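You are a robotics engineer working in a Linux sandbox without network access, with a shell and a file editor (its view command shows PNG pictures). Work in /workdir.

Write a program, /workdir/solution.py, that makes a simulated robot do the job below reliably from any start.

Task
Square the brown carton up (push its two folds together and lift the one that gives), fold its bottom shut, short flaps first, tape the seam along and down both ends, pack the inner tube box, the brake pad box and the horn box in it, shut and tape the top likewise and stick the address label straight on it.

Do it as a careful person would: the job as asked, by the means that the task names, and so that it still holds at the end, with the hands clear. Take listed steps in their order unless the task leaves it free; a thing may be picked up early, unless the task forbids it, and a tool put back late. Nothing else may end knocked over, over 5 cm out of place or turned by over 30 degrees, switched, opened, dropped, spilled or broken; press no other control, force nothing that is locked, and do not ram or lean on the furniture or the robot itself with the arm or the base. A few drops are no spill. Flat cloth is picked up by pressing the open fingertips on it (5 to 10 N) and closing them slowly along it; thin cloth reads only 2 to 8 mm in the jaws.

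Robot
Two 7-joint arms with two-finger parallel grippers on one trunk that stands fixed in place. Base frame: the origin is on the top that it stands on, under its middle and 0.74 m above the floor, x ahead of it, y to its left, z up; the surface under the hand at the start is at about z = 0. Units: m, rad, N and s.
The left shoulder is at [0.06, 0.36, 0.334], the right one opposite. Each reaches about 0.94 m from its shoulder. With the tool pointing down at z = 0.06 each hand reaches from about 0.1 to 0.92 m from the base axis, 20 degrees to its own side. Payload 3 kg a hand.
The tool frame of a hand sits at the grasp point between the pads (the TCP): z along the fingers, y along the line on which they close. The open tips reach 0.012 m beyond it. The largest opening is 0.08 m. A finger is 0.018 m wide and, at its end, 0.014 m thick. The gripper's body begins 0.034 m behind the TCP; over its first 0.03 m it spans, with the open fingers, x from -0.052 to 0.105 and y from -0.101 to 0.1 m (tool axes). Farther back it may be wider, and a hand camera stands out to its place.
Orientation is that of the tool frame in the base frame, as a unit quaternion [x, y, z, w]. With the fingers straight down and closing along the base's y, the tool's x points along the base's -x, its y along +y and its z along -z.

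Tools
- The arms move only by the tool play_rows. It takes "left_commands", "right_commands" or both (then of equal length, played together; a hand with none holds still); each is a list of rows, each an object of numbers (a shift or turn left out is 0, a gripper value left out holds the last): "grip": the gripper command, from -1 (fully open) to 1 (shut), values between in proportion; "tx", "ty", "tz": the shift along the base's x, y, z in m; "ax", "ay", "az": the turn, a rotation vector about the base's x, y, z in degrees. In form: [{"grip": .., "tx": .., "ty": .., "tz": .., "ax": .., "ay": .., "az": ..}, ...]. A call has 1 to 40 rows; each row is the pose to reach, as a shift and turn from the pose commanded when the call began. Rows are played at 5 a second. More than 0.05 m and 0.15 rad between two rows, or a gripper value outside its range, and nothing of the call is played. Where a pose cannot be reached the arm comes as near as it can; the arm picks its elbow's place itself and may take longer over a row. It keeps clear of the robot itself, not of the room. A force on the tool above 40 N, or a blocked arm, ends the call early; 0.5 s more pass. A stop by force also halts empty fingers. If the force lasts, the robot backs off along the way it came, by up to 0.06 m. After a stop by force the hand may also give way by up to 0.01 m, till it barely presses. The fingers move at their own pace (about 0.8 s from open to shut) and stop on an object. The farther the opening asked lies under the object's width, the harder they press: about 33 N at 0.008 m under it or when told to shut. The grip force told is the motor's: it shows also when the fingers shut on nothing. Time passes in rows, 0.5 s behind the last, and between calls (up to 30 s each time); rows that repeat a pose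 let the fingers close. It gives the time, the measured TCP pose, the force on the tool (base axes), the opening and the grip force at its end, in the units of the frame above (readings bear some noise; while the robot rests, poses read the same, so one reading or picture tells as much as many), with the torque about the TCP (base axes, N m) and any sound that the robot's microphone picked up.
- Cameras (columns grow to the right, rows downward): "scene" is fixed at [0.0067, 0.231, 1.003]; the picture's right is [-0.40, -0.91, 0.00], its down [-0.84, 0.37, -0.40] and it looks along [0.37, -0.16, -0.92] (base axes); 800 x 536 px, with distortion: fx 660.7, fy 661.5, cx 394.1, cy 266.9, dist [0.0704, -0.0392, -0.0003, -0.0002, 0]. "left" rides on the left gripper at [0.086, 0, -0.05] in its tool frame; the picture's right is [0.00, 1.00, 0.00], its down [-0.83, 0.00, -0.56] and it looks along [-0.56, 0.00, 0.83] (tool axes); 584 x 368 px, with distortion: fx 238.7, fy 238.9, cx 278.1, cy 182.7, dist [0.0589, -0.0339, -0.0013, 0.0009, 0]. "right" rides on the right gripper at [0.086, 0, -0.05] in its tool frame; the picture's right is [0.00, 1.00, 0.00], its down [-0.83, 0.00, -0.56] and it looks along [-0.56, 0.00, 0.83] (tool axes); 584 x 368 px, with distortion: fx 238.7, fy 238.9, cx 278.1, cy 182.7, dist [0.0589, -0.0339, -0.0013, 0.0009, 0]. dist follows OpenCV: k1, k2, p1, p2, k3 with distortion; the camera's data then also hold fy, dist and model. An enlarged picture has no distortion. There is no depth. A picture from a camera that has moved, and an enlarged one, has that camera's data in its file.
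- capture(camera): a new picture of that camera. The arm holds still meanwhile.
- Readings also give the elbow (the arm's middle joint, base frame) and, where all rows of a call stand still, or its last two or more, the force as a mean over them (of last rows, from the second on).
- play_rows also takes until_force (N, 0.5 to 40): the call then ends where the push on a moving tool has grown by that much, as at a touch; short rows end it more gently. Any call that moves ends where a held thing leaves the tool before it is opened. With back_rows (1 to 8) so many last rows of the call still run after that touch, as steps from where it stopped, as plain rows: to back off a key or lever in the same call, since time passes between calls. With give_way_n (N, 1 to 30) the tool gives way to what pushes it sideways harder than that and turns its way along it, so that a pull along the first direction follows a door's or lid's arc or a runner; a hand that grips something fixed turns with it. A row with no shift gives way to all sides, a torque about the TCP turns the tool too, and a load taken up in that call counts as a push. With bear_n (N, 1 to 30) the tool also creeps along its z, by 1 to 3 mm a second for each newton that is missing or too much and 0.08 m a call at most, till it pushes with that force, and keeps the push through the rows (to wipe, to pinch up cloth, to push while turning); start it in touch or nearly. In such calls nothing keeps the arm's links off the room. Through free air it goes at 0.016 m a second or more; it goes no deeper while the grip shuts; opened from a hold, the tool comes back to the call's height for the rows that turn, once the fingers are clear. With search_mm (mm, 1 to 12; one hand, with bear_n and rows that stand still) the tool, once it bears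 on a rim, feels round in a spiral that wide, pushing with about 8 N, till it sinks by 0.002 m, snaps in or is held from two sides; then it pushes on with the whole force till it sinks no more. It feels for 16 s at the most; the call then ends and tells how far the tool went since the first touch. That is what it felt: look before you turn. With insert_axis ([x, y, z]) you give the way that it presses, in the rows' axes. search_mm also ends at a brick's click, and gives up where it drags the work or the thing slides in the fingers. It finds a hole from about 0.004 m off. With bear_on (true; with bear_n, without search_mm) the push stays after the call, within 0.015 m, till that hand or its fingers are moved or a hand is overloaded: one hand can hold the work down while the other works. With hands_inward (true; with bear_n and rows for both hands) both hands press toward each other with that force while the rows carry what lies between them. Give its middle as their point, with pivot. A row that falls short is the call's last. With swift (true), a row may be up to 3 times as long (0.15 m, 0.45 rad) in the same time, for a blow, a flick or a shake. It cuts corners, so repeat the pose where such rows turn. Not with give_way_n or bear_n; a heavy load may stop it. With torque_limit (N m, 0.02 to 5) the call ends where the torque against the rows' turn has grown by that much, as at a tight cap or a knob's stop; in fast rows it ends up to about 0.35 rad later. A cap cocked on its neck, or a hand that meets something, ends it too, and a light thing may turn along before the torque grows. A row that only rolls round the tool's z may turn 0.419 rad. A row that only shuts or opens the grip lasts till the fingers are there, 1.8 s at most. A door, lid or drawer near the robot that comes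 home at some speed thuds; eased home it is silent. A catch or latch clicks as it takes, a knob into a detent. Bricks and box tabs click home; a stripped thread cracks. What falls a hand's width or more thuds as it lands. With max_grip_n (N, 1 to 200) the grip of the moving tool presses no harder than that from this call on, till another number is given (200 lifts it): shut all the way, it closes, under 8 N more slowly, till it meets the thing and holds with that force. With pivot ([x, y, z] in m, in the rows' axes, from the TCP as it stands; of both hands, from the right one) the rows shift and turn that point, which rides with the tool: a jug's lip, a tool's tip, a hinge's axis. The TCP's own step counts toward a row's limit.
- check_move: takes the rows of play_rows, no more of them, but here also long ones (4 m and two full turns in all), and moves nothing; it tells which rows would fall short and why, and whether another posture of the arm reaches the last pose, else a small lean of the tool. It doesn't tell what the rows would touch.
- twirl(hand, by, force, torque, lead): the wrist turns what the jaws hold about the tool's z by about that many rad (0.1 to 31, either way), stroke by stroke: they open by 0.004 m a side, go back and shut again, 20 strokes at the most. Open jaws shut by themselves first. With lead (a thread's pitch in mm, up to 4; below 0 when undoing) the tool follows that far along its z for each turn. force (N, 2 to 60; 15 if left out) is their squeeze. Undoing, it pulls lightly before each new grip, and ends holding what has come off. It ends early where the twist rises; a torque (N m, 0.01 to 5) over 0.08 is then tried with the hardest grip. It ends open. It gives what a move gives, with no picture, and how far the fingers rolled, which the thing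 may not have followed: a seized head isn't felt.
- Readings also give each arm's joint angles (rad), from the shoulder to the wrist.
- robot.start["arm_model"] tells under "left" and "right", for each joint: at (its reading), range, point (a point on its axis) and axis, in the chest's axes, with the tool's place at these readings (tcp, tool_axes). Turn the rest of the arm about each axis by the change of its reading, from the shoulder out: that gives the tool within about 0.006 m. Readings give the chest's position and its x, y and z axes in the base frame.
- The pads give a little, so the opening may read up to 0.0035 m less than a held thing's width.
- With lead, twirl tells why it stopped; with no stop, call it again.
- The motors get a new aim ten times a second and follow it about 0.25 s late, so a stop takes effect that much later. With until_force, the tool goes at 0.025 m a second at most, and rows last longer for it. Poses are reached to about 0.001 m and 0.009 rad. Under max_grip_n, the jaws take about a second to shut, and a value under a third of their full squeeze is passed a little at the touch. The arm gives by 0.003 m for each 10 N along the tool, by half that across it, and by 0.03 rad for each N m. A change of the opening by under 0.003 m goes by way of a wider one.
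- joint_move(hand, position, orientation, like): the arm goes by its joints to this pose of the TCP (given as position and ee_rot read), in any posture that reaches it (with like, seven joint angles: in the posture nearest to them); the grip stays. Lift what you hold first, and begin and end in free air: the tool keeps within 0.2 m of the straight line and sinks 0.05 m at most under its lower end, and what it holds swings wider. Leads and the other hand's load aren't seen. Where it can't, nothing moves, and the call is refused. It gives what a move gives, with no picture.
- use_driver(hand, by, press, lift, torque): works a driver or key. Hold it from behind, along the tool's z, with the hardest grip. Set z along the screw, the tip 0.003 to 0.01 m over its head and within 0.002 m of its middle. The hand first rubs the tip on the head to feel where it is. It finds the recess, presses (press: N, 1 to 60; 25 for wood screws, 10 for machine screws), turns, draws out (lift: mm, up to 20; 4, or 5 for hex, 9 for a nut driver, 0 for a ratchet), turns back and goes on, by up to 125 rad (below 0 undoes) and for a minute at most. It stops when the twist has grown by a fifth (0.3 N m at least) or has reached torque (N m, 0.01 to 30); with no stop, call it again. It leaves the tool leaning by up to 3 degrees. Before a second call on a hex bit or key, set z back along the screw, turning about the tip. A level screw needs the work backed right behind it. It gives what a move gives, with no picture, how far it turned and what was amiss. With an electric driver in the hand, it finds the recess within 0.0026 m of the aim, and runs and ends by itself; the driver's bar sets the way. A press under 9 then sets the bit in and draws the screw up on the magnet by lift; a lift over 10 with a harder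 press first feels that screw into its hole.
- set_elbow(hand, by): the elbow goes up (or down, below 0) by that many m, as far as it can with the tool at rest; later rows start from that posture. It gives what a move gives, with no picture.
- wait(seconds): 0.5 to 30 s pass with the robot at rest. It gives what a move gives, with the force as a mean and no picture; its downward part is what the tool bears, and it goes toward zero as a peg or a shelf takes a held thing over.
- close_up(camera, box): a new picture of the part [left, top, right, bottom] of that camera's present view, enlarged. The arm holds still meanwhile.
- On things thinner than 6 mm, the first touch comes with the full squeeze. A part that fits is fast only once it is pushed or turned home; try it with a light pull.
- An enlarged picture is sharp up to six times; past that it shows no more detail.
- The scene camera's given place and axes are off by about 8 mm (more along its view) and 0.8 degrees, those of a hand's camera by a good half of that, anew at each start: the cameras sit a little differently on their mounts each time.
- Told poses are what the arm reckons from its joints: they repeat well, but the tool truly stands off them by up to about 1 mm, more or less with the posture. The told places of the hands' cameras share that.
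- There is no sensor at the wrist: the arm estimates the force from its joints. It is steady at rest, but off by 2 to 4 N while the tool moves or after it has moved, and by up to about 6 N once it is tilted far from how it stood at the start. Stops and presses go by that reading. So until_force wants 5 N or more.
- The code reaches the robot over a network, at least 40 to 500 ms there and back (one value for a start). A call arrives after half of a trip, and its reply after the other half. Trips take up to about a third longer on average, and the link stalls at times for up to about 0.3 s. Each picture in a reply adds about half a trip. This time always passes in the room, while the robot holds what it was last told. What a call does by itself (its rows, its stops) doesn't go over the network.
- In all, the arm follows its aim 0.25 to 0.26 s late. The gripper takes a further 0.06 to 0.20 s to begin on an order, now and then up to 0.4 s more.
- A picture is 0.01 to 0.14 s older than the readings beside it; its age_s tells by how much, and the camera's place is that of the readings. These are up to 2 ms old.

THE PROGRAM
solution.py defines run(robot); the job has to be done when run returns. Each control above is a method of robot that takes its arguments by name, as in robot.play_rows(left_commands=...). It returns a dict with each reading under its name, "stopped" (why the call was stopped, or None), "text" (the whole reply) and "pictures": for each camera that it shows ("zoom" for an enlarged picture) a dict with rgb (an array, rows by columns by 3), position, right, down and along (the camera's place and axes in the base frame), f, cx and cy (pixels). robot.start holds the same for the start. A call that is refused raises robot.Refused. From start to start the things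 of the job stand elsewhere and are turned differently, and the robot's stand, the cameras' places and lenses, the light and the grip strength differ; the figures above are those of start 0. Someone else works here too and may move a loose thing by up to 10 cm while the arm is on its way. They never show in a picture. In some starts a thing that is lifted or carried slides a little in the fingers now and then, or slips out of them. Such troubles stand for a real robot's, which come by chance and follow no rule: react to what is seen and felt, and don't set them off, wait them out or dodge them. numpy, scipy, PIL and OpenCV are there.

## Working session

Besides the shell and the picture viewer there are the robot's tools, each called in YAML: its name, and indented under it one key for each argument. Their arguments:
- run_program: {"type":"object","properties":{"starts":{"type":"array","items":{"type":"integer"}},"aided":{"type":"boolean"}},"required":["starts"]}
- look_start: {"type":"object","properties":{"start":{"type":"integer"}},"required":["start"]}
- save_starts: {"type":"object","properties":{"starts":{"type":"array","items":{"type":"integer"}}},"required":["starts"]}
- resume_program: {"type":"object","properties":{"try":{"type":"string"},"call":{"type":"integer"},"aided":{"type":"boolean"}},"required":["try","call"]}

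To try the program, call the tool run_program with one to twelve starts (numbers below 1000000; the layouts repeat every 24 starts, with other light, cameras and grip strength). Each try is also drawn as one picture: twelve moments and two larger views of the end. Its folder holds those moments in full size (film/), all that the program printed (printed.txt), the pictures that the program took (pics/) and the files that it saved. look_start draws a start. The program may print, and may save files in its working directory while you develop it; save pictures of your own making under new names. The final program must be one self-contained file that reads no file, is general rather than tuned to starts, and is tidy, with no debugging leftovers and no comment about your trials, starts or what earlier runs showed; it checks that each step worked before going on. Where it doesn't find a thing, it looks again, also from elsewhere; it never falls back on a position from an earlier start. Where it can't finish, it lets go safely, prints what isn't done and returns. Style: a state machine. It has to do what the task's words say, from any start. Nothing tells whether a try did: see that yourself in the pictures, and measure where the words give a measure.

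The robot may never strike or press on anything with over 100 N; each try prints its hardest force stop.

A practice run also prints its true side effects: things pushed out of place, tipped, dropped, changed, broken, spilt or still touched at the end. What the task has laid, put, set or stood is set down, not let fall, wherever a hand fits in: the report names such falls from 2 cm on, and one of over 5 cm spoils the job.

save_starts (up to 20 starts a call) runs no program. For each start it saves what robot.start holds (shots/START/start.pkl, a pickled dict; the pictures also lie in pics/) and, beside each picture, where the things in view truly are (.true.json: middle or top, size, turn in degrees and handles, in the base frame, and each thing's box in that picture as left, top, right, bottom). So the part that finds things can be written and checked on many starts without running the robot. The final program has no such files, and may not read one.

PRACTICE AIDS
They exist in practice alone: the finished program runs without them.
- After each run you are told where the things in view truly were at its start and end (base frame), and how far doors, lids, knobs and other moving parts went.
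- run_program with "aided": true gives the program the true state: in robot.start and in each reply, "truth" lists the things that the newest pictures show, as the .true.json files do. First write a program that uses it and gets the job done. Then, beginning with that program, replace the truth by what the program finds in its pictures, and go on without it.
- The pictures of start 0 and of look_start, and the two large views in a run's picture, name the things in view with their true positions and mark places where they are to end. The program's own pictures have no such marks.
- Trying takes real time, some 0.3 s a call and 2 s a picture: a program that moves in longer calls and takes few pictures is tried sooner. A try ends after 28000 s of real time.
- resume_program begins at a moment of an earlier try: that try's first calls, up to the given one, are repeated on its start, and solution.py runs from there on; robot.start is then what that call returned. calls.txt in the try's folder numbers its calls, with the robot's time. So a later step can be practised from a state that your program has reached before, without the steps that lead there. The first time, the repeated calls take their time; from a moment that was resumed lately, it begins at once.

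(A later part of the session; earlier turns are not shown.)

```bash
cd /workdir && cat src/job.py
```

```text
SPOT = vec(0.274, 0, 0)
WORK_ZONE = np.stack(np.meshgrid(np.arange(0.15, 0.43, 0.02), np.arange(-0.225, 0.22, 0.02), 0.02), -1).reshape(-1, 3)
NOTHING = np.zeros((0, 3))
# The angles that the flaps are bent to, and those at which they come to rest.
SPREAD = {"long": (106, -53), "short": (120, -62)}
OVERFOLD = ((132, 68), (122, 59))


def room_to(blocks, points):
    return min(block.distance(points).min() for block in blocks)


def hand_points(plan):
    finger = np.concatenate([FINGER_SKIN, FINGER_SKIN @ MIRROR, HAND_SKIN])
    return np.concatenate([pose.p + finger @ pose.R.T for path in plan.values() for pose in path])


class Handler(Looker):
    """The ways of handling things that several steps share."""

    def __init__(self, robot):
        super().__init__(robot)
        self.held, self.holding = {}, {}
        self.gun_home = None

    def begin(self, name, options, need=0.0, **limits):
        """Go to the start of the best plan for work on a thing, and make sure that the thing is still there."""
        plan = self.approach(options, need, **limits)
        self.confirm(name, list(plan))
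        return plan

    def begin_on_carton(self, options, whole=False, **limits):
        instead = {"carton": self.carton.body() if whole else None}
        return self.begin("carton", options, -0.005, touching=("carton",), instead=instead, **limits)

    def follow(self, plan, *legs):
        """Play a plan in legs, each given by the waypoint that it ends before and the length of its steps."""
        first = 1
        for last, step in legs:
            paths = {h: path[first:last] for h, path in plan.items() if path[first:last]}
            self.go(**paths, step=step, spin=min(0.13, 7 * step), hold=1)
            first = last

    def expect(self, carton, *others):
        """Look whether the carton is now as expected, or like one of the others."""
        self.note("carton", carton)
        return self.find("carton", others=others)

    def centre(self, spot=SPOT, within=0.012):
        """Shift the carton to the spot if it is not there."""
        carton = self.carton
        turned = carton.yaw + math.pi / 2
        if abs(carton.p[0] - spot[0]) > within or abs(carton.p[1] - spot[1]) > 0.025 or abs(turned) > 0.07:
            goal = carton.resting(spot, turn(Z, -turned) @ carton.R)
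            self.follow(self.begin_on_carton(shift_plans(carton, goal)), (2, 0.02), (3, 0.006), (-1, 0.008), (None, 0.03))
            self.expect(goal)

    def grasp(self, hand, name, load, widths):
        self.grip(hand, SHUT)
        if not widths[0] < self.width(hand) < widths[1]:
            self.grip(hand, OPEN)
            raise Trouble("the fingers missed the " + name)
        thing, pose = self.things[name], self.aim[hand]
        self.held[hand], self.load[hand] = name, load
        self.holding[hand] = Pose((pose.p - thing.p) @ thing.R, thing.R.T @ pose.R)
        self.forget(name)

    def holds(self, hand):
        if self.width(hand) < 0.008:
            raise Trouble("the %s has slipped out" % self.held[hand])

    def release(self, hand, grip):
        self.holds(hand)
        self.grip(hand, grip)
        self.load[hand] = []
        del self.held[hand]

    def pick_box(self, name, grasps, hands=HANDS):
        """Pick a box up; gives the hand."""
        thing = self.things[name]
        (hand, path), = self.begin(name, pick_plans(thing, grasps, hands), touching=(name,), tries=250, enough=0.015).items()
        self.go(**{hand: path[1:]}, step=0.015, hold=1)
        self.grasp(hand, name, BOX_LOAD, (0.04, 0.076))
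        self.go(**{hand: [pose.moved(0) for pose in path[1::-1]]}, step=0.02)
        self.holds(hand)
        return hand

    def packable(self, name, thing, margin):
        """Whether a box that stands like this can be picked up when its turn comes, with the open carton at the spot."""
        instead = dict.fromkeys(list(PACKING)[:list(PACKING).index(name) + 1])
        if self.carton.end == 0:
            flaps = {kind: rest for kind, (_, rest) in SPREAD.items()}
            instead["carton"] = Carton(SPOT + 0.015 * Y, UPRIGHT).folded(**flaps).block()
        plans = pick_plans(thing, [(0, PACKING[name][3], 0)])
        return self.choose(plans, instead=instead, enough=margin + 0.001)[0] > margin

    def free_places(self, name, keep_clear):
        """Places on the bare table for a box, the nearest first."""
        model, was = BOXES[name], self.things[name]
        grid = np.stack(np.meshgrid(np.arange(0.12, 0.67, 0.025), np.arange(-0.7, 0.72, 0.025), model.p[2]), -1).reshape(-1, 3)
        for hand in HANDS:
            grid = grid[np.linalg.norm((grid - SHOULDER[hand])[:, :2], axis=1) > 0.25]
        for block in self.gun_home.blocks("gun").values():
            grid = grid[np.min([block.distance(grid + d * Y) for d in (0, 0.06, 0.12, 0.18)], 0) > 0.09]
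        others = [block for key, block in self.blocks.items() if key not in ("leaflet", "carton")]
        for p in sorted(grid[self.blocks["leaflet"].distance(grid) > 0.13], key=lambda p: np.linalg.norm(p - was.p)):
            for yaw in (0, 90, 45, 135):
                place = model.placed(p, turn(Z, rad(yaw)))
                points = place.points()
                if place.block().distance(keep_clear).min() > 0.02 and room_to(others, points) > 0.045 and self.on_table(points):
                    yield place

    def set_box_down(self, hand, keep_clear):
        """Set the held box on a free place from which it can be packed; failing that, within the other hand's reach."""
        name, hold = self.held[hand], self.holding[hand]
        for clear, suits in ((keep_clear, lambda place: self.packable(name, place, 0.018)),
                             (self.carton.points(), lambda place: self.ease(place, (other(hand),), 12) > 0.014)):
            for place in self.free_places(name, clear):
                poses = [hold.on(place.p + 0.001 * Z, turn(Z, end) @ place.R) for end in (0, math.pi)]
                room, plan, tracks = self.choose([{hand: lifted(hand, pose)[::-1] + [pose]} for pose in poses], enough=0.016)
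                if room > 0.015 and suits(place):
                    self.enter(plan, tracks)
                    self.move(**{hand: plan[hand][1:]}, step=0.012, hold=1)
                    self.release(hand, OPEN)
                    self.note(name, place)
                    return self.go(**{hand: plan[hand][1::-1]}, step=0.02)
        raise Trouble("there is no free place for the " + name)

    def ease(self, box, hands, tries=60):
        """The room that these hands have to pick a box up."""
        own = {name: None for name in BOXES if self.things[name] is box}
        return self.choose(pick_plans(box, any_grasps(box), hands), instead=own, enough=0.015, tries=tries)[0]

    def move_box(self, names, keep_clear):
        """Move the one of these boxes that is the easiest to get at."""
        name = max(names, key=lambda name: self.ease(self.things[name], HANDS))
        box = self.find(name, ("left",))
        hands = HANDS[:1] if self.ease(box, HANDS[:1], 24) > 0.014 else HANDS
        self.set_box_down(self.pick_box(name, any_grasps(box), hands), keep_clear)

    def gun_in_reach(self, gun, margin, idle=HOLDING):
        """Whether the right hand can pick the gun up from there while the left one holds the carton."""
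        instead = {**gun.blocks("gun"), "carton": None}
        return self.choose([{"right": gun_path(gun)}], gun.solids, instead, margin + 0.001, idle=idle)[0] > margin

    def fetch_gun(self, hand):
        gun = self.things["gun"]
        path = self.begin("gun", [{hand: gun_path(gun)}], -0.005, touching=gun.solids)[hand]
        self.go(**{hand: path[1]}, step=0.02, hold=1)
        self.grasp(hand, "gun", GUN_LOAD, (0.012, 0.028))
        self.go(**{hand: path[2]}, step=0.01)
        self.go(**{hand: path[3]}, step=0.02)
        self.holds(hand)

    def gun_places(self, keep_clear):
        """Free places for the gun that leave these points clear, those nearest to its first place first."""
        shifts = itertools.product(np.arange(-0.024, 0.13, 0.012), np.arange(0.024, -0.25, -0.012))
        taken = np.concatenate([thing.points() for name, thing in self.things.items() if name != "gun"] + [keep_clear])
        for shift in sorted(shifts, key=np.linalg.norm):
            place = self.gun_home.varied((*shift, 0))
            if room_to(place.blocks("gun").values(), taken) > 0.012 and self.on_table(place.points()):
                yield place

    def at_home(self, gun, reach):
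        middles = [thing.at(-0.14, 0.05, 0) for thing in (gun, self.gun_home)]
        return np.linalg.norm(middles[0] - middles[1]) < reach and abs(gun.yaw - self.gun_home.yaw) < 0.4

    def home_places(self):
        return list(itertools.takewhile(lambda place: self.at_home(place, 0.035), self.gun_places(NOTHING)))

    def lay_gun(self, hand, keep_clear=None):
        """Lay the gun down in its own place; failing that, or with points to keep clear, where it is easy to pick up."""
        easy = (place for place in self.gun_places(NOTHING if keep_clear is None else keep_clear)
                if self.gun_in_reach(place, 0.014, HOLDING if hand == "right" else PARKED))
        for group in (self.home_places() if keep_clear is None else [], easy, easy, easy):
            places = list(itertools.islice(group, 25))
            plans = gun_down_plans(hand, places)
            room, plan, tracks = self.choose(plans, enough=0.012, tries=25)
            if room > 0.004:
                self.enter(plan, tracks)
                self.follow(plan, (2, 0.02))
                self.move(**{hand: plan[hand][2]}, step=0.006, hold=1)
                self.release(hand, OPEN)
                self.note("gun", places[plans.index(plan)])
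                return self.go(**{hand: plan[hand][3]})
        raise Trouble("there is no free place for the gun")

    def park_gun(self, keep_clear):
        """Where the gun lies too near the right arm's base, the left hand first brings it within reach."""
        hand = "right" if self.gun_in_reach(self.find("gun", ("right",)), 0.004, PARKED) else "left"
        self.fetch_gun(hand)
        self.lay_gun(hand, keep_clear if hand == "right" else NOTHING)

    def pull_in(self, plans_for, **limits):
        """Shift the carton toward the robot if the leaflet leaves no room for the plans that come next."""
        cartons = [self.carton] + [self.carton.resting(x * X, self.carton.R) for x in (0.262, 0.25) if x < self.carton.p[0]]
        rooms = [self.choose(plans_for(carton), instead={"carton": None}, enough=0.01, **limits)[0] for carton in cartons]
        if np.argmax(rooms):
            self.centre(cartons[np.argmax(rooms)].p, 0.004)

    def hold_carton(self):
        """The left hand holds the carton down behind the gun."""
        u, plans = self.carton.along, []
        for tilt, camera in itertools.product((0, 15), (u, -u)):
            press = touch(self.carton.top(-0.06), Z, lean(-u, tilt, camera), OPEN)
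            plans.append({"left": [raised(press, height) for height in (0.07, 0.01, -0.004)]})
        self.follow(self.approach(plans, -0.005, instead={"carton": self.carton.body()}), (2, 0.02), (3, 0.007))

    def lift(self, hand, height=0.09):
        self.busy.discard(hand)
        return self.move(**{hand: self.aim[hand].moved(height * Z)}, step=0.02)


class Job(Handler):
    """The state machine: each state does one step, checks it and gives the name of the next."""

    def __init__(self, robot):
        super().__init__(robot)
        self.to_pack = list(PACKING)

    def survey(self):
        self.blocks = {"leaflet": solid((0.53, -0.4, 0), (0.75, 0.3, 0.27)), "things": solid((0, -0.6, 0), (0.65, 0.8, 0.1))}
        self.go(**{h: self.aim[h].moved(max(0.01, 0.38 - self.aim[h].p[2]) * Z, OPEN) for h in HANDS})
        self.survey_table()
        self.gun_home = self.things["gun"]
        return "make_room"

    def squaring_places(self):
        """Places for the flat carton, the cheapest first, each with a plan, the points to be clear and what is on them."""
        carton, movable = self.carton, {"gun": 0.5, **dict.fromkeys(BOXES, 0.12)}
        places = [carton.resting((x, y, 0), LYING) for x in (0.33, 0.315, 0.345, 0.3)
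                  for y in np.arange(-0.18, 0.17, 0.015)]
        places += [carton] * bool(0.3 < carton.p[0] < 0.37 and abs(carton.yaw + math.pi / 2) < 0.12)
        crowding = {name for name in movable if room_to(self.things[name].blocks(name).values(), WORK_ZONE) < 0.004}
        crowding |= {name for name in BOXES if not self.packable(name, self.things[name], 0.006)}
        crowding |= set() if self.gun_in_reach(self.things["gun"], 0.009) else {"gun"}
        found = []
        for place in places:
            dragged = [stage.points() for stage in carton.between(place, 3)[1:] if place is not carton]
            for cost, shift, plan in square_plans(place):
                points = np.concatenate([hand_points({h: path[2:-2:2] for h, path in plan.items()}),
                                         overfolded(place, shift).points()] + dragged)
                blocking = crowding | {name for name, thing in self.things.items()
                                       if name != "carton" and room_to(thing.blocks(name).values(), points) < 0.007}
                if all(name in movable for name in blocking):
                    cost += sum(movable[name] for name in blocking) + 0.5 * abs(place.p[1] + 0.08 - shift)
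                    cost += (place is not carton) * (0.1 + 0.5 * np.linalg.norm(place.p - carton.p))
                    found.append((cost + abs(place.p[0] - 0.335), place, plan, points, sorted(blocking)))
        return [entry[1:] for entry in sorted(found, key=lambda entry: entry[0])]

    def make_room(self):
        """Move what is in the way, and bring the flat carton to where both folds can be reached."""
        for place, plan, points, blocking in self.squaring_places():
            gone = {key: None for name in blocking + ["carton"] for key in self.things[name].blocks(name)}
            keep_clear = np.concatenate([points, WORK_ZONE])
            if self.choose([plan], instead=gone)[0] > 0.008 and ("gun" not in blocking or any(self.gun_places(keep_clear))):
                break
        else:
            raise Trouble("there is no room to square the carton up")
        boxes = [name for name in blocking if name in BOXES]
        if boxes:
            self.move_box(boxes, keep_clear)
        elif blocking:
            self.park_gun(keep_clear)
        elif place is not self.carton:
            plan = self.begin_on_carton(drag_plans(self.carton, place), tries=200)
            self.follow(plan, (2, 0.025), (3, 0.004), (5, 0.008), (6, 0.025))
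            if np.linalg.norm(self.expect(place, self.carton).p - place.p) > 0.015:
                raise Trouble("the flat carton did not follow the fingers")
            return "square"
        return "make_room" if blocking else "square"

    def square(self):
        carton = self.carton
        others = [block for name, block in self.blocks.items() if name != "carton"]
        options = sorted(square_plans(carton), key=lambda o: o[0] + 0.5 * abs(carton.p[1] + 0.08 - o[1]))
        options = [option for option in options if room_to(others, overfolded(carton, option[1]).points()) > 0.002]
        plan = self.begin_on_carton([plan for _, _, plan in options], enough=0.015)
        shift = next(shift for _, shift, option in options if option is plan)
        self.follow(plan, (2, 0.03), (3, 0.01), (4, 0.003))
        if min(self.force("left") @ -carton.along, self.force("right") @ carton.along) < 3 and carton.corner < 10:
            raise Trouble("the fingers missed the folds")
        lifted = len(plan["left"])
        self.follow({h: path[3:] for h, path in plan.items()}, (lifted - 4, 0.006), (lifted - 3, 0.03), (lifted + 1, 0.006),
                    (None, 0.015))
        middle = carton.p + (shift - 0.08 * math.cos(rad(carton.corner))) * carton.along
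        others = [Carton(middle + 0.08 * math.cos(rad(a)) * carton.along, carton.R, a) for a in (FLAT, 20, 45, 65)]
        if self.expect(Carton(middle, carton.R, 86), *others).corner < 78:
            raise Trouble("the carton did not stay square")
        return "invert"

    def quarter_turn(self, R, places, leans):
        start = self.carton
        options = [(goal, plan) for goal in (start.resting(x * X, R) for x in places)
                   for plan in turn_plans(start, goal, leans)]
        plan = self.begin_on_carton([plan for _, plan in options], tries=20, enough=0.02)
        self.follow(plan, (2, 0.02), (3, 0.006), (4, 0.01), (-6, 0.02), (-2, 0.007), (-1, 0.008), (None, 0.03))
        self.turned(next(goal for goal, option in options if option is plan), start)

    def turned(self, goal, start):
        if abs(self.expect(goal, start).R[2] @ goal.R[2]) < 0.9:
            raise Trouble("the carton did not turn over")

    def invert(self):
        self.quarter_turn(INVERTED, SPOT[:1], (0, 10, 20, -10))
        return "spread_long"

    def spread(self, kind):
        till, rest = SPREAD[kind]
        plan = self.begin_on_carton(spread_plans(self.carton, kind, till), whole=True)
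        self.follow(plan, (2, 0.02), (9, 0.008), (None, 0.015))
        if self.expect(self.carton.folded(**{kind: rest}), self.carton).pair(kind).max() > rest + 15:
            raise Trouble("the %s flaps did not stay open" % kind)

    def spread_long(self):
        self.centre()
        self.spread("long")
        return "spread_short" if self.carton.end and self.to_pack else "fold_short"

    def spread_short(self):
        self.centre()
        self.spread("short")
        return "pack"

    def fold_short(self):
        till, rest = OVERFOLD[self.carton.end]
        plan = self.begin_on_carton(short_plans(self.carton, till), whole=True)
        self.follow(plan, (2, 0.02), (-2, 0.008), (None, 0.02))
        if self.expect(self.carton.folded(short=rest), self.carton).pair("short").min() < 40:
            raise Trouble("the short flaps did not stay in")
        return "fold_long"

    def fold_long(self):
        self.centre()
        self.pull_in(lambda carton: [{"right": sum(tape_legs(carton).values(), [])}])
        carton = self.carton
        limits = dict(touching=("carton",), instead={"carton": carton.body()})
        gun_ways = [self.choose([{"right": path}], GUN.solids, limits["instead"], shared=7, idle=HOLDING)[2]
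                    for path in (gun_path(self.things["gun"]), sum(tape_legs(carton).values(), []))]
        if not all(gun_ways):
            raise Trouble("the gun is out of reach")
        later = {"left": swept("right", np.concatenate([way["right"][:10] for way in gun_ways]), GUN_LOAD)}
        near = self.choose(near_plans(carton), later=later, **limits)[2]
        plan = self.begin_on_carton(far_plans(carton), whole=True, later={"right": near and swept("left", near["left"])})
        self.follow(plan, (2, 0.01), (11, 0.01), (None, 0.025))
        self.busy = {"right"}
        plan = self.approach(near_plans(carton), -0.005, later=later, **limits)
        self.follow(plan, (2, 0.02), (-1, 0.01), (None, 0.003))
        self.note("carton", carton.folded(short=90, long=90))
        self.busy = {"left"}
        self.go(right=self.aim["right"].moved(0.08 * Z + 0.04 * X), step=0.02)
        if self.find("carton", ("right",), [carton.folded(short=90)]).pair("long").min() < 75:
            raise Trouble("the long flaps did not close")
        return "tape"

    def tape(self):
        self.find("gun", ("right",))
        self.fetch_gun("right")
        legs = tape_legs(self.carton)
        self.approach([{"right": sum(legs.values(), [])}], -0.015, shared=7, instead={"carton": self.carton.body()})
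        self.go(right=legs["come"][1], step=0.02, hold=1)
        self.heard = ""
        self.go(right=legs["stick"], step=0.005, hold=3)
        self.go(right=legs["climb"], step=0.008, hold=2)
        if "rip" not in self.heard:
            raise Trouble("the tape did not take hold")
        self.busy = {"right"}
        self.lift("left")
        self.park("left")
        self.go(right=legs["cross"], step=0.01, spin=0.05, hold=2)
        self.hold_carton()
        self.go(right=legs["descend"], step=0.006, spin=0.05, hold=1)
        self.go(right=legs["cut"], step=0.008, spin=0.04, hold=1)
        if "snap" not in self.heard:
            raise Trouble("the tape was not cut")
        self.go(right=legs["leave"], left=self.aim["left"].moved(0.08 * Z), step=0.02)
        self.busy = set()
        self.lay_gun("right", None if self.carton.end else WORK_ZONE)
        return "check_tape"

    def check_tape(self):
        if self.find("carton").pair("long").min() < 75:
            raise Trouble("the flaps have come open")
        return "label" if self.carton.end else "lay_down"

    def lay_down(self):
        self.quarter_turn(ON_BACK, (0.29, 0.31), (70, 80, 60))
        return "stand_up"

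    def stand_up(self):
        self.pull_in(lambda carton: tip_plans(carton, carton.resting(SPOT, UPRIGHT)))
        start, goal = self.carton, self.carton.resting(SPOT, UPRIGHT)
        self.follow(self.begin_on_carton(tip_plans(start, goal)), (3, 0.015), (-2, 0.01), (None, 0.025))
        self.turned(goal, start)
        return "spread_long"

    def pack(self):
        name = self.to_pack[0]
        if not self.packable(name, self.find(name, ("left",)), 0.003):
            self.move_box([name], WORK_ZONE)
            return "pack"
        hand = self.pick_box(name, [(0, PACKING[name][3], 0)])
        plan = self.approach(pack_plans(self.carton, name, hand), -0.005, instead={"carton": None})
        self.follow(plan, (2, 0.025), (3, 0.01))
        self.release(hand, gap(self.width(hand) + 0.01))
        self.go(**{hand: plan[hand][1]}, step=0.01)
        self.go(**{hand: plan[hand][0]})
        self.to_pack.pop(0)
        self.find("carton")
        return "pack" if self.to_pack else "fold_short"

    def label(self):
        label = self.find("label", ("left",))
        plan = self.begin("label", scoop_plans(label), -0.005, touching=("feeder",), enough=0.015, tries=16)
        hand, = plan
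        self.follow(plan, (2, 0.02), (8, 0.004), (9, 0.005), (None, 0.02))
        self.load[hand] = [(0, 0, z, 0.04) for z in (0.03, 0.08)]
        carton = self.carton
        plan = self.approach(lay_plans(carton, hand), -0.005, touching=("carton",), instead={"carton": carton.body()}, tries=20)
        self.follow(plan, (5, 0.005), (6, 0.02), (10, 0.005), (None, 0.02))
        self.load[hand] = []
        across = (plan[hand][0].p - carton.p) @ carton.across
        self.stuck = LABEL.placed(carton.top(0, across, 0.0005), turn(Z, carton.yaw + math.pi / 2))
        return "press_label"

    def press_label(self):
        label = self.stuck
        plan = self.approach(press_plans(label), -0.005, touching=("carton",))
        self.follow(plan, (2, 0.02), (-1, 0.006), (None, 0.03))
        return "put_back"

    def put_back(self):
        """Bring the gun back to its own place, from which the carton may have to give way."""
        if self.at_home(self.find("gun", ("right",)), 0.043):
            return "finish"
        self.centre(vec(0.29, max(self.gun_home.at(-0.187, 0.0335, 0)[1] + 0.27, self.carton.p[1]), 0))
        self.forget("gun")
        hand = max(HANDS[::-1], key=lambda h: min(self.choose(gun_down_plans(h, places), enough=0.008, tries=25)[0]
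                                                  for places in (self.home_places(), [self.things["gun"]])))
        self.note("gun", self.things["gun"])
        self.fetch_gun(hand)
        self.lay_gun(hand)
        if not self.at_home(self.find("gun", ("right",)), 0.043):
            raise Trouble("the gun is not back in its place")
        return "finish"

    def finish(self):
        for hand in HANDS:
            self.park(hand)
        return "done"

    def recover(self):
        """Get the hands clear, and put down what they hold."""
        for hand in HANDS:
            if hand in self.held and self.width(hand) < 0.008:
                self.note(self.held[hand], self.things[self.held.pop(hand)])
                self.load[hand] = []
            if hand not in self.held:
                self.grip(hand, gap(self.width(hand) + 0.02))
            self.lift(hand)
        for hand, name in list(self.held.items()):
            self.lay_gun(hand, WORK_ZONE) if name == "gun" else self.set_box_down(hand, WORK_ZONE)
        if self.things:
            self.find("carton")

    def step(self, state):
        return getattr(self, state)()

    def run(self, state="survey"):
        failures = collections.Counter()
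        while state != "done":
            try:
                state = self.step(state)
            except (Trouble, self.robot.Refused) as trouble:
                print("%s: %s" % (state, trouble))
                failures[state] += 1
                self.recover()
                if failures[state] > 2:
                    return print("Not done: %s and what follows it." % state)


def run(robot):
    Job(robot).run()
```

```bash
cd /workdir && cat src/plans.py src/things.py
```

```text
def leaning(tip, out, tilt, camera=1):
    """Shut fingers that lean toward out, their inner edge at tip; the camera is on the outer side or (-1) the inner."""
    R = lean(out, tilt, camera * out)
    return Pose(tip - R @ vec(-0.009 * camera, 0, 0.012), R, SHUT)


def touch(point, normal, R, grip=SHUT):
    """Fingers with axes R that touch a face, the middle of their tips over point."""
    return Pose(point + normal * (np.abs(normal @ R) @ (0.009, 0.014, 0)) - 0.012 * R[:, 2], R, grip)


def raised(pose, height):
    return pose.moved(height * Z, pose.grip)


def drag_plans(start, goal):
    """Open fingertips press on the flat carton and shift it."""
    stages, plans = start.between(goal, 3), []
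    for along, across, tilt, way in itertools.product((0, 0.07, -0.07), (0, 0.07), (0, 20), range(0, 360, 45)):
        press = touch(vec(along, across, 0.004 - start.p[2]), Z, lean(heading(way), tilt, -heading(way)), OPEN)
        poses = [press.on(stage.p, stage.R) for stage in stages]
        plans += [{hand: [raised(poses[0], 0.07), raised(poses[0], 0.015)] + poses + [raised(poses[-1], 0.07)]}
                  for hand in HANDS]
    return plans


def square_plan(carton, shift, across):
    """The fingers push the folds together and the right one lifts its fold, on to where the carton will stay square."""
    along = carton.along
    fold = carton.p * (1, 1, 0) - (0.115 + 0.08 * math.cos(rad(carton.corner))) * along + across * carton.across

    def stage(corner, press, over=0.0):
        c, s = math.cos(rad(corner)), math.sin(rad(corner))
        foot = fold + shift * (1 - max(c, 0)) * along
        height = np.interp(corner, (40, 50, 60, 70), (0.0035, 0.004, 0.008, 0.016))
        wall = max(0, height - 0.006) * c / s - CARD * s * (corner > 45)
        return (leaning(foot + (press + wall) * along + height * Z, -along, np.interp(corner, (40, 75), (8, 32))),
                leaning(foot + (0.23 + 0.16 * c - press) * along + (0.003 + over + 0.16 * s) * Z, along, 8, -1))

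    start = max(FLAT, carton.corner)
    rising = [stage(start, -0.01)] + [stage(a, np.interp(a, (12, 35), (0.007, 0.002)))
                                      for a in (start, 6, 12, 20, 30, 40, 50, 60, 70, 80, 90, 96) if a >= start]
    left, right = map(list, zip(*rising))
    left += [left[-1].moved(-0.01 * along), left[-1].moved(0.14 * (Z - along))]
    right += [stage(100, 0, -0.001)[1]] * 2 + [stage(a, 0, (a - 110) * 1e-4)[1] for a in (110, 120, 128, 133.5)]
    right += [stage(a, -0.003, 0.008)[1] for a in (125, 110, 95, 80)]
    return {"left": [raised(left[0], 0.1), raised(left[0], 0.02)] + left,
            "right": [raised(right[0], 0.1), raised(right[0], 0.02)] + right + [right[-1].moved(0.04 * (along + Z))]}


def square_plans(carton):
    """Each with its cost and with how far the carton goes to the right meanwhile."""
    return [(cost, shift, square_plan(carton, shift, x - carton.p[0])) for shift in (0, 0.06, 0.12)
            for x, cost in ((0.365, 0), (0.35, 0.03), (0.336, 0.12)) if abs(x - carton.p[0]) < 0.038]


def overfolded(carton, shift):
    return Carton(carton.p + (shift - 0.08 * math.cos(rad(carton.corner)) - 0.056) * carton.along, carton.R, 134)


def clamp_plan(stages, turned, point, up, tilt):
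    """Both hands clamp the end walls and take the carton through stages, themselves turning as the stages in turned."""
    start, goal, plan = stages[0], stages[-1], {}
    point = point + X * point[2] / math.tan(rad(start.corner))
    for hand, out in zip(HANDS, (-X, X)):
        R = tool(-out * math.sin(rad(tilt)) - up * math.cos(rad(tilt)), out)
        poses = [Pose(stage.at(*point + (HALF[0] - 0.003) * out) - like.R @ R @ vec(-0.009, 0, 0.012), like.R @ R, SHUT)
                 for stage, like in zip(stages, turned)]
        first, last = poses[0].moved(start.R @ out * 0.02, SHUT), poses[-1].moved(goal.R @ out * 0.015, SHUT)
        plan[hand] = [raised(first, 0.06), first] + poses + [last, raised(last, 0.06)]
    return plan


def shift_plans(start, goal):
    stages = start.between(goal, 3)
    point = np.round(start.R[2] + start.R[0]) * (0, 0.022, 0.05)
    return [clamp_plan(stages, stages, point, start.R.T @ turn(-start.along, rad(away)) @ Z, tilt)
            for away in (10, 25, 0, 40) for tilt in (20, 14)]


def turn_plans(start, goal, leans):
    """A quarter turn: the hands turn only a part of the way, and the carton rolls through the rest between them."""
    back = -unit(goal.R @ start.R[2] * (1, 1, 0))
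    landing = [goal.rolled(back, angle) for angle in (25, 17, 8, 0)]
    air = [start] + start.between(landing[0], 5, 0.015)
    return [clamp_plan(air + landing, air + landing[:1] * 4, np.round(start.R[2] + goal.R[2]) * (0, height, 0.05),
                       start.R.T @ turn(-start.along, rad(away)) @ Z, tilt)
            for away in leans for tilt in (20, 10) for height in (0.025, 0.015)]


def tip_plans(start, goal):
    """One hand takes the upper long flap of the lying carton between its fingers and tips the carton upright."""
    point = vec(0, HINGE["long"][1] + FLAP - 0.018, HINGE["long"][0])
    rolling = [start.rolled(-start.R[:, 1], angle) for angle in np.linspace(0, 45, 5)]
    plans = []
    for hand, camera in itertools.product(HANDS[::-1], (1, -1)):
        R = tool(-Y, camera * X)
        first = Pose(start.at(*point), rolling[-1].R @ R, gap(0.06))
        near = first.moved(0.04 * start.R[:, 1], first.grip)
        poses = [raised(near, 0.05), near, first]
        poses += [Pose(stage.at(*point), first.R, gap(0.01 + 0.036 * math.sin(rad(45 - 11.25 * k))))
                  for k, stage in enumerate(rolling)]
        poses += [Pose(stage.at(*point), stage.R @ R, SHUT) for stage in rolling[-1].between(goal, 5, 0.001)]
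        plans.append({hand: poses + [poses[-1].moved(0, gap(0.03)), poses[-1].moved(0.07 * Z, gap(0.03))]})
    return plans


def on_flap(hinge, out, angle, reach, R, face=1):
    """Fingers on a flap's outer face (or -1, its inner one), reach from the hinge, with the flap folded in by angle."""
    c, s = math.cos(rad(angle)), math.sin(rad(angle))
    normal, way = face * (out * c + Z * s), Z * c - out * s
    if normal @ R[:, 2] > 0:
        side = unit(normal - R[:, 2] * (normal @ R[:, 2]))
        return touch(hinge + FLAP * way + (FLAP - reach) * R[:, 2] + CARD / 2 * side, side, R)
    return touch(hinge + reach * way + CARD / 2 * normal, normal, R)


def spread_plans(carton, kind, till):
    """Both hands bend a pair of flaps outward."""
    u, v = carton.along, carton.across
    if kind == "short":
        ways = [[(out, lean(unit(tilt * out + away * v), math.hypot(tilt, away), out), 0) for out in (-u, u)]
                for tilt, away in ((15, 0), (15, 10), (10, 20))]
    else:
        ways = [[(-v, lean(-v, tilt, -v), along * u), (v, lean(v, 25, v), along * u)][::order]
                for order, along, tilt in itertools.product((1, -1), (0, 0.025, -0.025), (12, 5))]
    first, plans = max(carton.pair(kind).max(), 0) + 10, []
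    for way in ways:
        arcs = [[on_flap(carton.hinge(kind, out) + shift, out, a, 0.06, R, -1)
                 for a in (first, 0, -20, -40, -60, -80, -95, -till)] for out, R, shift in way]
        plans.append({hand: [raised(arc[0], 0.06)] + arc + [arc[-3], arc[-4], raised(arc[-5], 0.05)]
                      for hand, arc in zip(HANDS, arcs)})
    return plans


def short_plans(carton, till):
    """Both hands fold the short flaps in, and on past level so that they stay down."""
    first = min(carton.pair("short").min(), 0) - 6
    angles = [first] + [a for a in (-45, -30, -15, 0, 20, 40, 60, 75, 90, 105, 115) if a > first + 5] + [till]
    plans = []
    for ends in itertools.product(((15, 0), (0, 15), (10, 25)), ((15, 0), (15, 6), (10, 10))):
        plan = {}
        for hand, out in zip(HANDS, (-carton.along, carton.along)):
            arc = []
            for a in angles:
                tilt, away = (np.interp(a, (-60, 0), pair) for pair in zip(*ends))
                R = tool(-Z - math.tan(rad(tilt)) * out - math.tan(rad(away)) * carton.across, out)
                arc.append(on_flap(carton.hinge("short", out), out, a, np.interp(a, (-20, 20, 90), (0.06, 0.054, 0.036)), R))
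            entry = arc[0].moved(0.01 * out, SHUT)
            plan[hand] = [raised(entry, 0.07), entry] + arc + [arc[-4], raised(arc[-4], 0.13)]
        plans.append(plan)
    return plans


def long_arc(carton, out, along, back, tilts, camera):
    """The way of fingers that close a long flap, leaning more and more toward back."""
    hinge = carton.hinge("long", out) + along * carton.along
    first = np.clip(carton.angle(out) - 20, -85, -50)
    arc = [on_flap(hinge, out, a, np.interp(a, (0, 60), (0.066, 0.054)),
                   lean(back, np.interp(a, (-20, 70), tilts), camera * back))
           for a in (first, -45, -25, 0, 20, 40, 60, 75, 88)]
    arc[0] = arc[0].moved(0.01 * (out + Z), SHUT)
    return [raised(arc[0], 0.06)] + arc


def far_plans(carton):
    """The left hand holds both short flaps down while the right one closes the far long flap over them."""
    v = carton.across
    press = Pose(carton.top(0, -0.055, -0.005), lean(-v, 10, -v), OPEN)
    left = [raised(press, height) for height in (0.1, 0, 0, 0, 0, 0, 0, 0.01, 0.01, 0.02, 0.02, 0.11)]
    plans = []
    for tilt, aside, along in itertools.product((10, -4), (25, 50), (-0.06, -0.04)):
        far = long_arc(carton, v, along, turn(Z, rad(aside)) @ v, (tilt, 50), 1)
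        plans.append({"left": left, "right": far[:1] + far[:-1] + [raised(far[-1], -0.007)] * 2})
    return plans


# The left arm's posture as it holds the long flaps shut.
HOLDING = vec(-0.77, -0.15, 2.05, 2.39, -0.59, 0.92, -0.92)


def near_plans(carton):
    """The left hand closes the near long flap and then holds both, a finger on each."""
    v = carton.across
    plans = []
    for aside, along, tilts in itertools.product((30, 50), (0.055, 0.075), ((-15, 35), (-15, 25), (-4, 25))):
        near = long_arc(carton, -v, along, turn(Z, rad(aside)) @ -v, tilts, -1)
        plans.append({"left": near + [near[-1].moved(d, OPEN) for d in (0, 0.033 * v, 0.033 * v - 0.0075 * Z)]})
    return plans


# The hand on the gun's handle, in the gun's frame, and balls that cover the gun in the hand's.
GRIP = Pose((-0.187, 0.0335, 0.002), lean(X, 12, -X))
GUN_LOAD = [(*GRIP.R.T @ (vec(x, y, 0) - GRIP.p), radius) for x, y, radius in
            ((0, 0, 0.03), (-0.04, 0.025, 0.035), (-0.103, 0.06, 0.06), (-0.22, 0.0335, 0.022), (-0.25, 0.0335, 0.022),
             (-0.28, 0.0335, 0.022))]
# The roller's way, in legs: along the seam, over the carton's top, and the handle's angle to the way of travel.
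TAPING = {"come": [(-0.161, 0.06, 95), (-0.151, -0.05, 95)],
          "stick": [(-0.125, -0.05, 95)],
          "climb": [(-0.125, 0, 95), (-0.129, 0.01, 95), (-0.119, 0.009, 92), (-0.08, 0.007, 92)],
          "cross": [(-0.04, 0.007, 88), (0, 0.007, 80), (0.04, 0.007, 68), (0.08, 0.007, 55), (0.105, 0.007, 44)],
          "descend": [(0.119, 0.008, 38), (0.13, 0.008, 34), (0.137, 0.002, 30), (0.137, -0.012, 28),
                      (0.127, -0.012, 28), (0.127, -0.055, 28)],
          "cut": [(0.127, -0.055, 48), (0.13, -0.055, 56)],
          "leave": [(0.16, -0.055, 56), (0.18, 0.03, 56)]}


def gun_pose(carton, along, over, angle):
    handle = carton.along * math.cos(rad(angle)) + Z * math.sin(rad(angle))
    R = np.column_stack([-handle, np.cross(handle, carton.across), carton.across])
    return GRIP.on(carton.top(along, 0, over), R)


def tape_legs(carton):
    return {leg: [gun_pose(carton, *stage) for stage in stages] for leg, stages in TAPING.items()}


def gun_path(gun):
    """From over the gun, down onto its handle, and up with it."""
    grasp = GRIP.on(gun.p, gun.R)
    return [grasp.moved(-0.07 * grasp.R[:, 2], OPEN), grasp.moved(0, OPEN), grasp.moved(0.03 * Z),
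            grasp.moved(0.1 * Z + 0.04 * X)]


def gun_down_plans(hand, places):
    return [{hand: [pose.moved(0) for pose in gun_path(place)[::-1]]} for place in places]


# How each box goes in: along and across the seam, its roll, the hand's pitch, and the height of its middle.
PACKING = {"inner tube box": (-0.06, 0.007, -25, 18, 0.047), "brake pad box": (0.005, 0.005, 2, 15, 0.032),
           "horn box": (0.058, -0.009, 17, 6, 0.045)}
BOX_LOAD = [(x, 0, 0.022, 0.036) for x in (-0.025, 0.025)]


def box_grasp(thing, yaw, pitch, roll=0):
    """The hand on a box, turned by yaw from its length, leaning by pitch with the camera up and by roll to the side."""
    x = turn(Z, rad(yaw)) @ thing.R[:, 0]
    depth = 0.003 + 0.0005 * abs(roll)
    return Pose(thing.p + Z * (thing.p[2] - depth), turn(x, rad(roll)) @ lean(-x, pitch, x), OPEN)


def lifted(hand, grasp):
    """Up from a grasp, and a little away from the arm's base where that is near."""
    out = (grasp.p - SHOULDER[hand]) * (1, 1, 0)
    return [raised(grasp, 0.05), grasp.moved(0.1 * Z + unit(out) * np.clip(0.3 - np.linalg.norm(out), 0, 0.05), grasp.grip)]


def pick_plans(thing, grasps, hands=HANDS):
    """Plans to pick a box up, from both ends, for each grasp (yaw, pitch, roll)."""
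    poses = [box_grasp(thing, yaw + end, pitch, roll) for yaw, pitch, roll in grasps for end in (0, 180)]
    return [{hand: lifted(hand, pose)[::-1] + [pose]} for pose in poses for hand in hands]


def any_grasps(thing):
    """The grasps by which a box can be carried, the squarest first."""
    grasps = list(itertools.product((0, 20, -20), (0, 20, -20, 40, -40), (0, 12, -12)))
    if thing.block().size[0] < 0.072:
        grasps += [(90, pitch, 0) for pitch in (0, 20, -20, 40, -40)]
    return sorted(grasps, key=lambda g: min(abs(g[0]), 30) + abs(g[1]) / 3 + 2 * abs(g[2]))


def pack_plans(carton, name, hand):
    along, across, roll, pitch, height = PACKING[name]
    rolled = turn(-carton.across, rad(roll))
    plans = []
    for x in (carton.across, -carton.across):
        middle = carton.p * (1, 1, 0) + along * carton.along + across * x + height * Z
        pose = Pose(middle + rolled @ Z * (BOXES[name].p[2] - 0.003), rolled @ lean(-x, pitch, x))
        plans.append({hand: [raised(pose, 0.17), raised(pose, 0.05), pose]})
    return plans


def scoop_plans(label):
    """The lower finger lifts the label's free end into line with the fingers, and they close on it."""
    way, plans = label.R[:, 1], []
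    end = label.at(0, -0.057, 0)
    for slope, camera in itertools.product(map(rad, (60, 55, 65, 70)), (1, -1)):
        down, over = way * math.cos(slope) - Z * math.sin(slope), way * math.sin(slope) + Z * math.cos(slope)
        R = tool(down, camera * np.cross(Z, way))
        stages = [(end - 0.012 * way - 0.004 * Z, 0.06), (end - 0.003 * way - 0.004 * Z, 0.06)]
        stages += [(end + 0.038 * (way * (1 - math.cos(a)) + Z * math.sin(a)), width)
                   for a, width in zip(np.linspace(0, slope, 5), (0.06, 0.06, 0.05, 0.02, 0))]
        poses = [Pose(point + 0.002 * down + width / 2 * over, R, gap(width)) for point, width in stages]
        poses = [raised(poses[0], 0.05)] + poses + [raised(poses[-1], 0.03), raised(poses[-1], 0.11)]
        plans += [{hand: poses} for hand in HANDS]
    return plans


def lay_plans(carton, hand):
    """The hand lays the label down from its far end on, and lets go once the other one presses that end."""
    u, slope, plans = carton.along * np.sign(SHOULDER[hand][1]), rad(55), []
    down, over = u * math.cos(slope) - Z * math.sin(slope), u * math.sin(slope) + Z * math.cos(slope)
    for across, camera, tilt, side in itertools.product((0.04, -0.04), (1, -1), (20, 35), (1, -1)):
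        end = carton.top(0, across) + 0.065 * u
        tips = [end - 0.1 * down + height * Z for height in (0.06, 0.02, 0)]
        tips += [end - (0.1 - bent + bent * math.sin(slope) / slope) * u + bent * (1 - math.cos(slope)) / slope * Z
                 for bent in (0.1, 0.045)]
        laying = [Pose(tip - 0.012 * down, tool(down, camera * carton.across)) for tip in tips]
        laying += [laying[-1]] * 2 + [laying[-1].moved(d, gap(0.02)) for d in (
            0.01 * over, 0.01 * over - 0.015 * u, 0.01 * over - 0.04 * u + 0.01 * Z, 0.06 * Z - 0.05 * u)]
        press = touch(end - 0.02 * u, Z, lean(u, tilt, side * u))
        away = press.moved(0.09 * Z + 0.05 * u, SHUT)
        ways = {hand: laying, other(hand): [away] * 5 + [raised(press, 0.02)] + [raised(press, -0.003)] * 5 + [away]}
        plans.append({h: ways[h] for h in HANDS})
    return plans


def press_plans(label):
    """Two fingertips press the label down, from one end to the other."""
    plans = []
    for hand, tilt, camera in itertools.product(HANDS[::-1], (0, 15), (1, -1)):
        way = label.R[:, 1] * np.sign(label.R[1, 1] * SHOULDER[hand][1])
        presses = [touch(label.p + along * way, Z, lean(way, tilt, camera * way), gap(0.034))
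                   for along in np.linspace(0.046, -0.046, 5) * -np.sign(way[1])]
        plans.append({hand: [raised(presses[0], 0.06)] + [raised(press, height) for press in presses
                                                          for height in (0.008, -0.003, -0.003, 0.008)]
                      + [raised(presses[-1], 0.06)]})
    return plans


# The carton: half its outer length, height and width, its flaps' length, and how far out and up they are hinged.
HALF = vec(0.119, 0.053, 0.084)
FLAP, CARD = 0.0815, 0.004
HINGE = {"short": (0.117, 0.047), "long": (0.082, 0.051)}
SIDES = np.array([X, Z, -X, -Z])
FLAT = 2.0
# The carton's axes as it lies at first, stands on its top, lies on its back and stands on its bottom.
LYING, INVERTED, ON_BACK, UPRIGHT = (turn(Z, rad(-90)) @ turn(X, rad(a)) for a in (0, -90, 0, 90))


class Carton(Thing):
    """The carton: its middle, its axes (along, toward its top, across), the angle in its corners and those of its flaps.

    flaps[end][side] is 0 in line with the wall and 90 shut; end 0 is the bottom, and the sides go as in SIDES.
    """

    def __init__(self, p, R, corner=90.0, flaps=np.zeros((2, 4))):
        self.corner, self.flaps = corner, np.array(flaps, float)
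        slant = vec(math.cos(rad(corner)), 0, math.sin(rad(corner)))
        parts = []
        for side, sign in enumerate((1, 1, -1, -1)):
            middle, along, half = (0.08 * sign * slant, X, 0.115) if side % 2 else (0.115 * sign * X, slant, 0.08)
            out = np.cross(along, Y) * sign * (1 if side % 2 else -1)
            height = HINGE["long" if side % 2 else "short"][1]
            wall = cuboid((-half - 0.001, 0, -height), (half + 0.001, CARD, height))
            parts.append(middle + wall @ np.array([along, out, Y]))
            for up, angle in zip((-Y, Y), np.radians(self.flaps[:, side])):
                way = up * math.cos(angle) - out * math.sin(angle)
                plate = cuboid((0.002 - half, -CARD / 2, 0), (half - 0.002, CARD / 2, FLAP))
                parts.append(middle + out * CARD / 2 + up * height + plate @ np.array([along, np.cross(along, way), way]))
        super().__init__(parts, "brown", None, p, R)
        self.p[2] -= self.corners()[:, 2].min()
        self.end = int(self.R[2, 1] > 0)
        self.slack = vec(0.05, 0.05, 0.5, 0.1 if corner < 4 else 3, *[8 if abs(self.R[2, 1]) > 0.5 else 0.5] * 4)

    def varied(self, change):
        flaps = self.flaps.copy()
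        flaps[self.end] += change[4:]
        return Carton(self.p + vec(*change[:2], 0), turn(Z, change[2]) @ self.R, self.corner + change[3], flaps)

    @property
    def along(self):
        """The way of the seam, toward the robot's right."""
        return self.R[:, 0]

    @property
    def across(self):
        """The level way across the seam, away from the robot."""
        return np.cross(Z, self.along)

    def top(self, along=0.0, across=0.0, over=0.0):
        return self.p + along * self.along + across * self.across + (HALF[1] + over) * Z

    def hinge(self, kind, out):
        return self.p + out * HINGE[kind][0] + Z * HINGE[kind][1]

    def angle(self, out):
        """The angle of the upper flap on the side out."""
        return self.flaps[self.end, (SIDES @ self.R.T @ out).argmax()]

    def pair(self, kind):
        return self.flaps[self.end, int(kind == "long")::2]

    def folded(self, **angles):
        """The carton with its upper short or long flaps at these angles."""
        flaps = self.flaps.copy()
        for kind, angle in angles.items():
            flaps[self.end, int(kind == "long")::2] = angle
        return Carton(self.p, self.R, self.corner, flaps)

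    def body(self):
        """Its walls as a block, short of their rim."""
        return Block(self.p - 0.02 * Z, self.R, 2 * HALF)

    def resting(self, p, R, lift=0.0):
        """The carton at p and turned to R, with its lowest corner this high over the table."""
        new = Carton(p, R, self.corner, self.flaps)
        new.p[2] += lift
        return new

    def rolled(self, way, angle):
        """The carton tipped by angle degrees toward way, over its lowest edge on that side."""
        block = self.block()
        edge = block.p * (1, 1, 0) + way * (np.abs(way @ block.R) @ block.size / 2)
        R = turn(np.cross(Z, way), rad(angle))
        return self.placed(edge + R @ (self.p - edge), R @ self.R)

    def between(self, goal, count, lift=0.0):
        """Stages from here to goal, both included, with the lowest corner this high over the table."""
        stages = [Pose(self.p, self.R).toward(Pose(goal.p, goal.R), t) for t in np.linspace(0, 1, count)]
        return [self.resting(stage.p, stage.R, lift) for stage in stages]


def disc(x, y, radius, z):
    angles = np.arange(12) * math.pi / 6
    return np.column_stack([x + radius * np.cos(angles), y + radius * np.sin(angles), np.full(12, z)])


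def solid(low, high):
    return Block((vec(*low) + high) / 2, np.eye(3), vec(*high) - low)


def box(size, colour):
    return Thing([cuboid(-vec(*size) / 2, vec(*size) / 2)], colour, "not table", Z * size[2] / 2)


BOXES = {"inner tube box": box((0.105, 0.052, 0.05), "green"), "brake pad box": box((0.07, 0.046, 0.03), "red"),
         "horn box": box((0.075, 0.055, 0.045), "blue")}

# The tape gun lies on its side; its frame sits in the roller, with x along the handle. Its hub and handle are red.
GUN = Thing([disc(-0.103, 0.06, 0.038, 0.025), cuboid((-0.293, 0.023, -0.015), (-0.168, 0.0438, 0.015))], "red",
            p=0.029 * Z)
GUN.solids = {"gun roll": solid((-0.156, 0.007, -0.029), (-0.05, 0.113, 0.029)),
              "gun head": solid((-0.06, -0.012, -0.029), (0.013, 0.05, 0.029)),
              "gun handle": solid((-0.295, 0.02, -0.029), (-0.15, 0.047, 0.016))}

# The label's near end (-y) overhangs its feeder.
LABEL = Thing([cuboid((-0.038, -0.057, 0), (0.038, 0.057, 0.0002))], "white", p=0.0755 * Z)
LABEL.solids = {"feeder": solid((-0.06, -0.036, -0.0755), (0.06, 0.085, 0))}

# The leaflet leans back; the lower part of its face is enough to place it.
LEAFLET = Thing([np.array([(x, -0.095 + 0.608 * z, z) for x in (a, a + 0.042) for z in (0, 0.06)])
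                 for a in np.arange(-0.21, 0.2, 0.042)], "white", "not table")
LEAFLET.beside = [(x, -0.11, 0) for x in np.linspace(-0.2, 0.2, 30)] + [(x, -0.08, 0.025) for x in (-0.23, 0.23)] * 6
LEAFLET.solids = {"leaflet": Block((0, 0.03, 0.102), turn(X, rad(58.7)), (0.43, 0.31, 0.1))}
```

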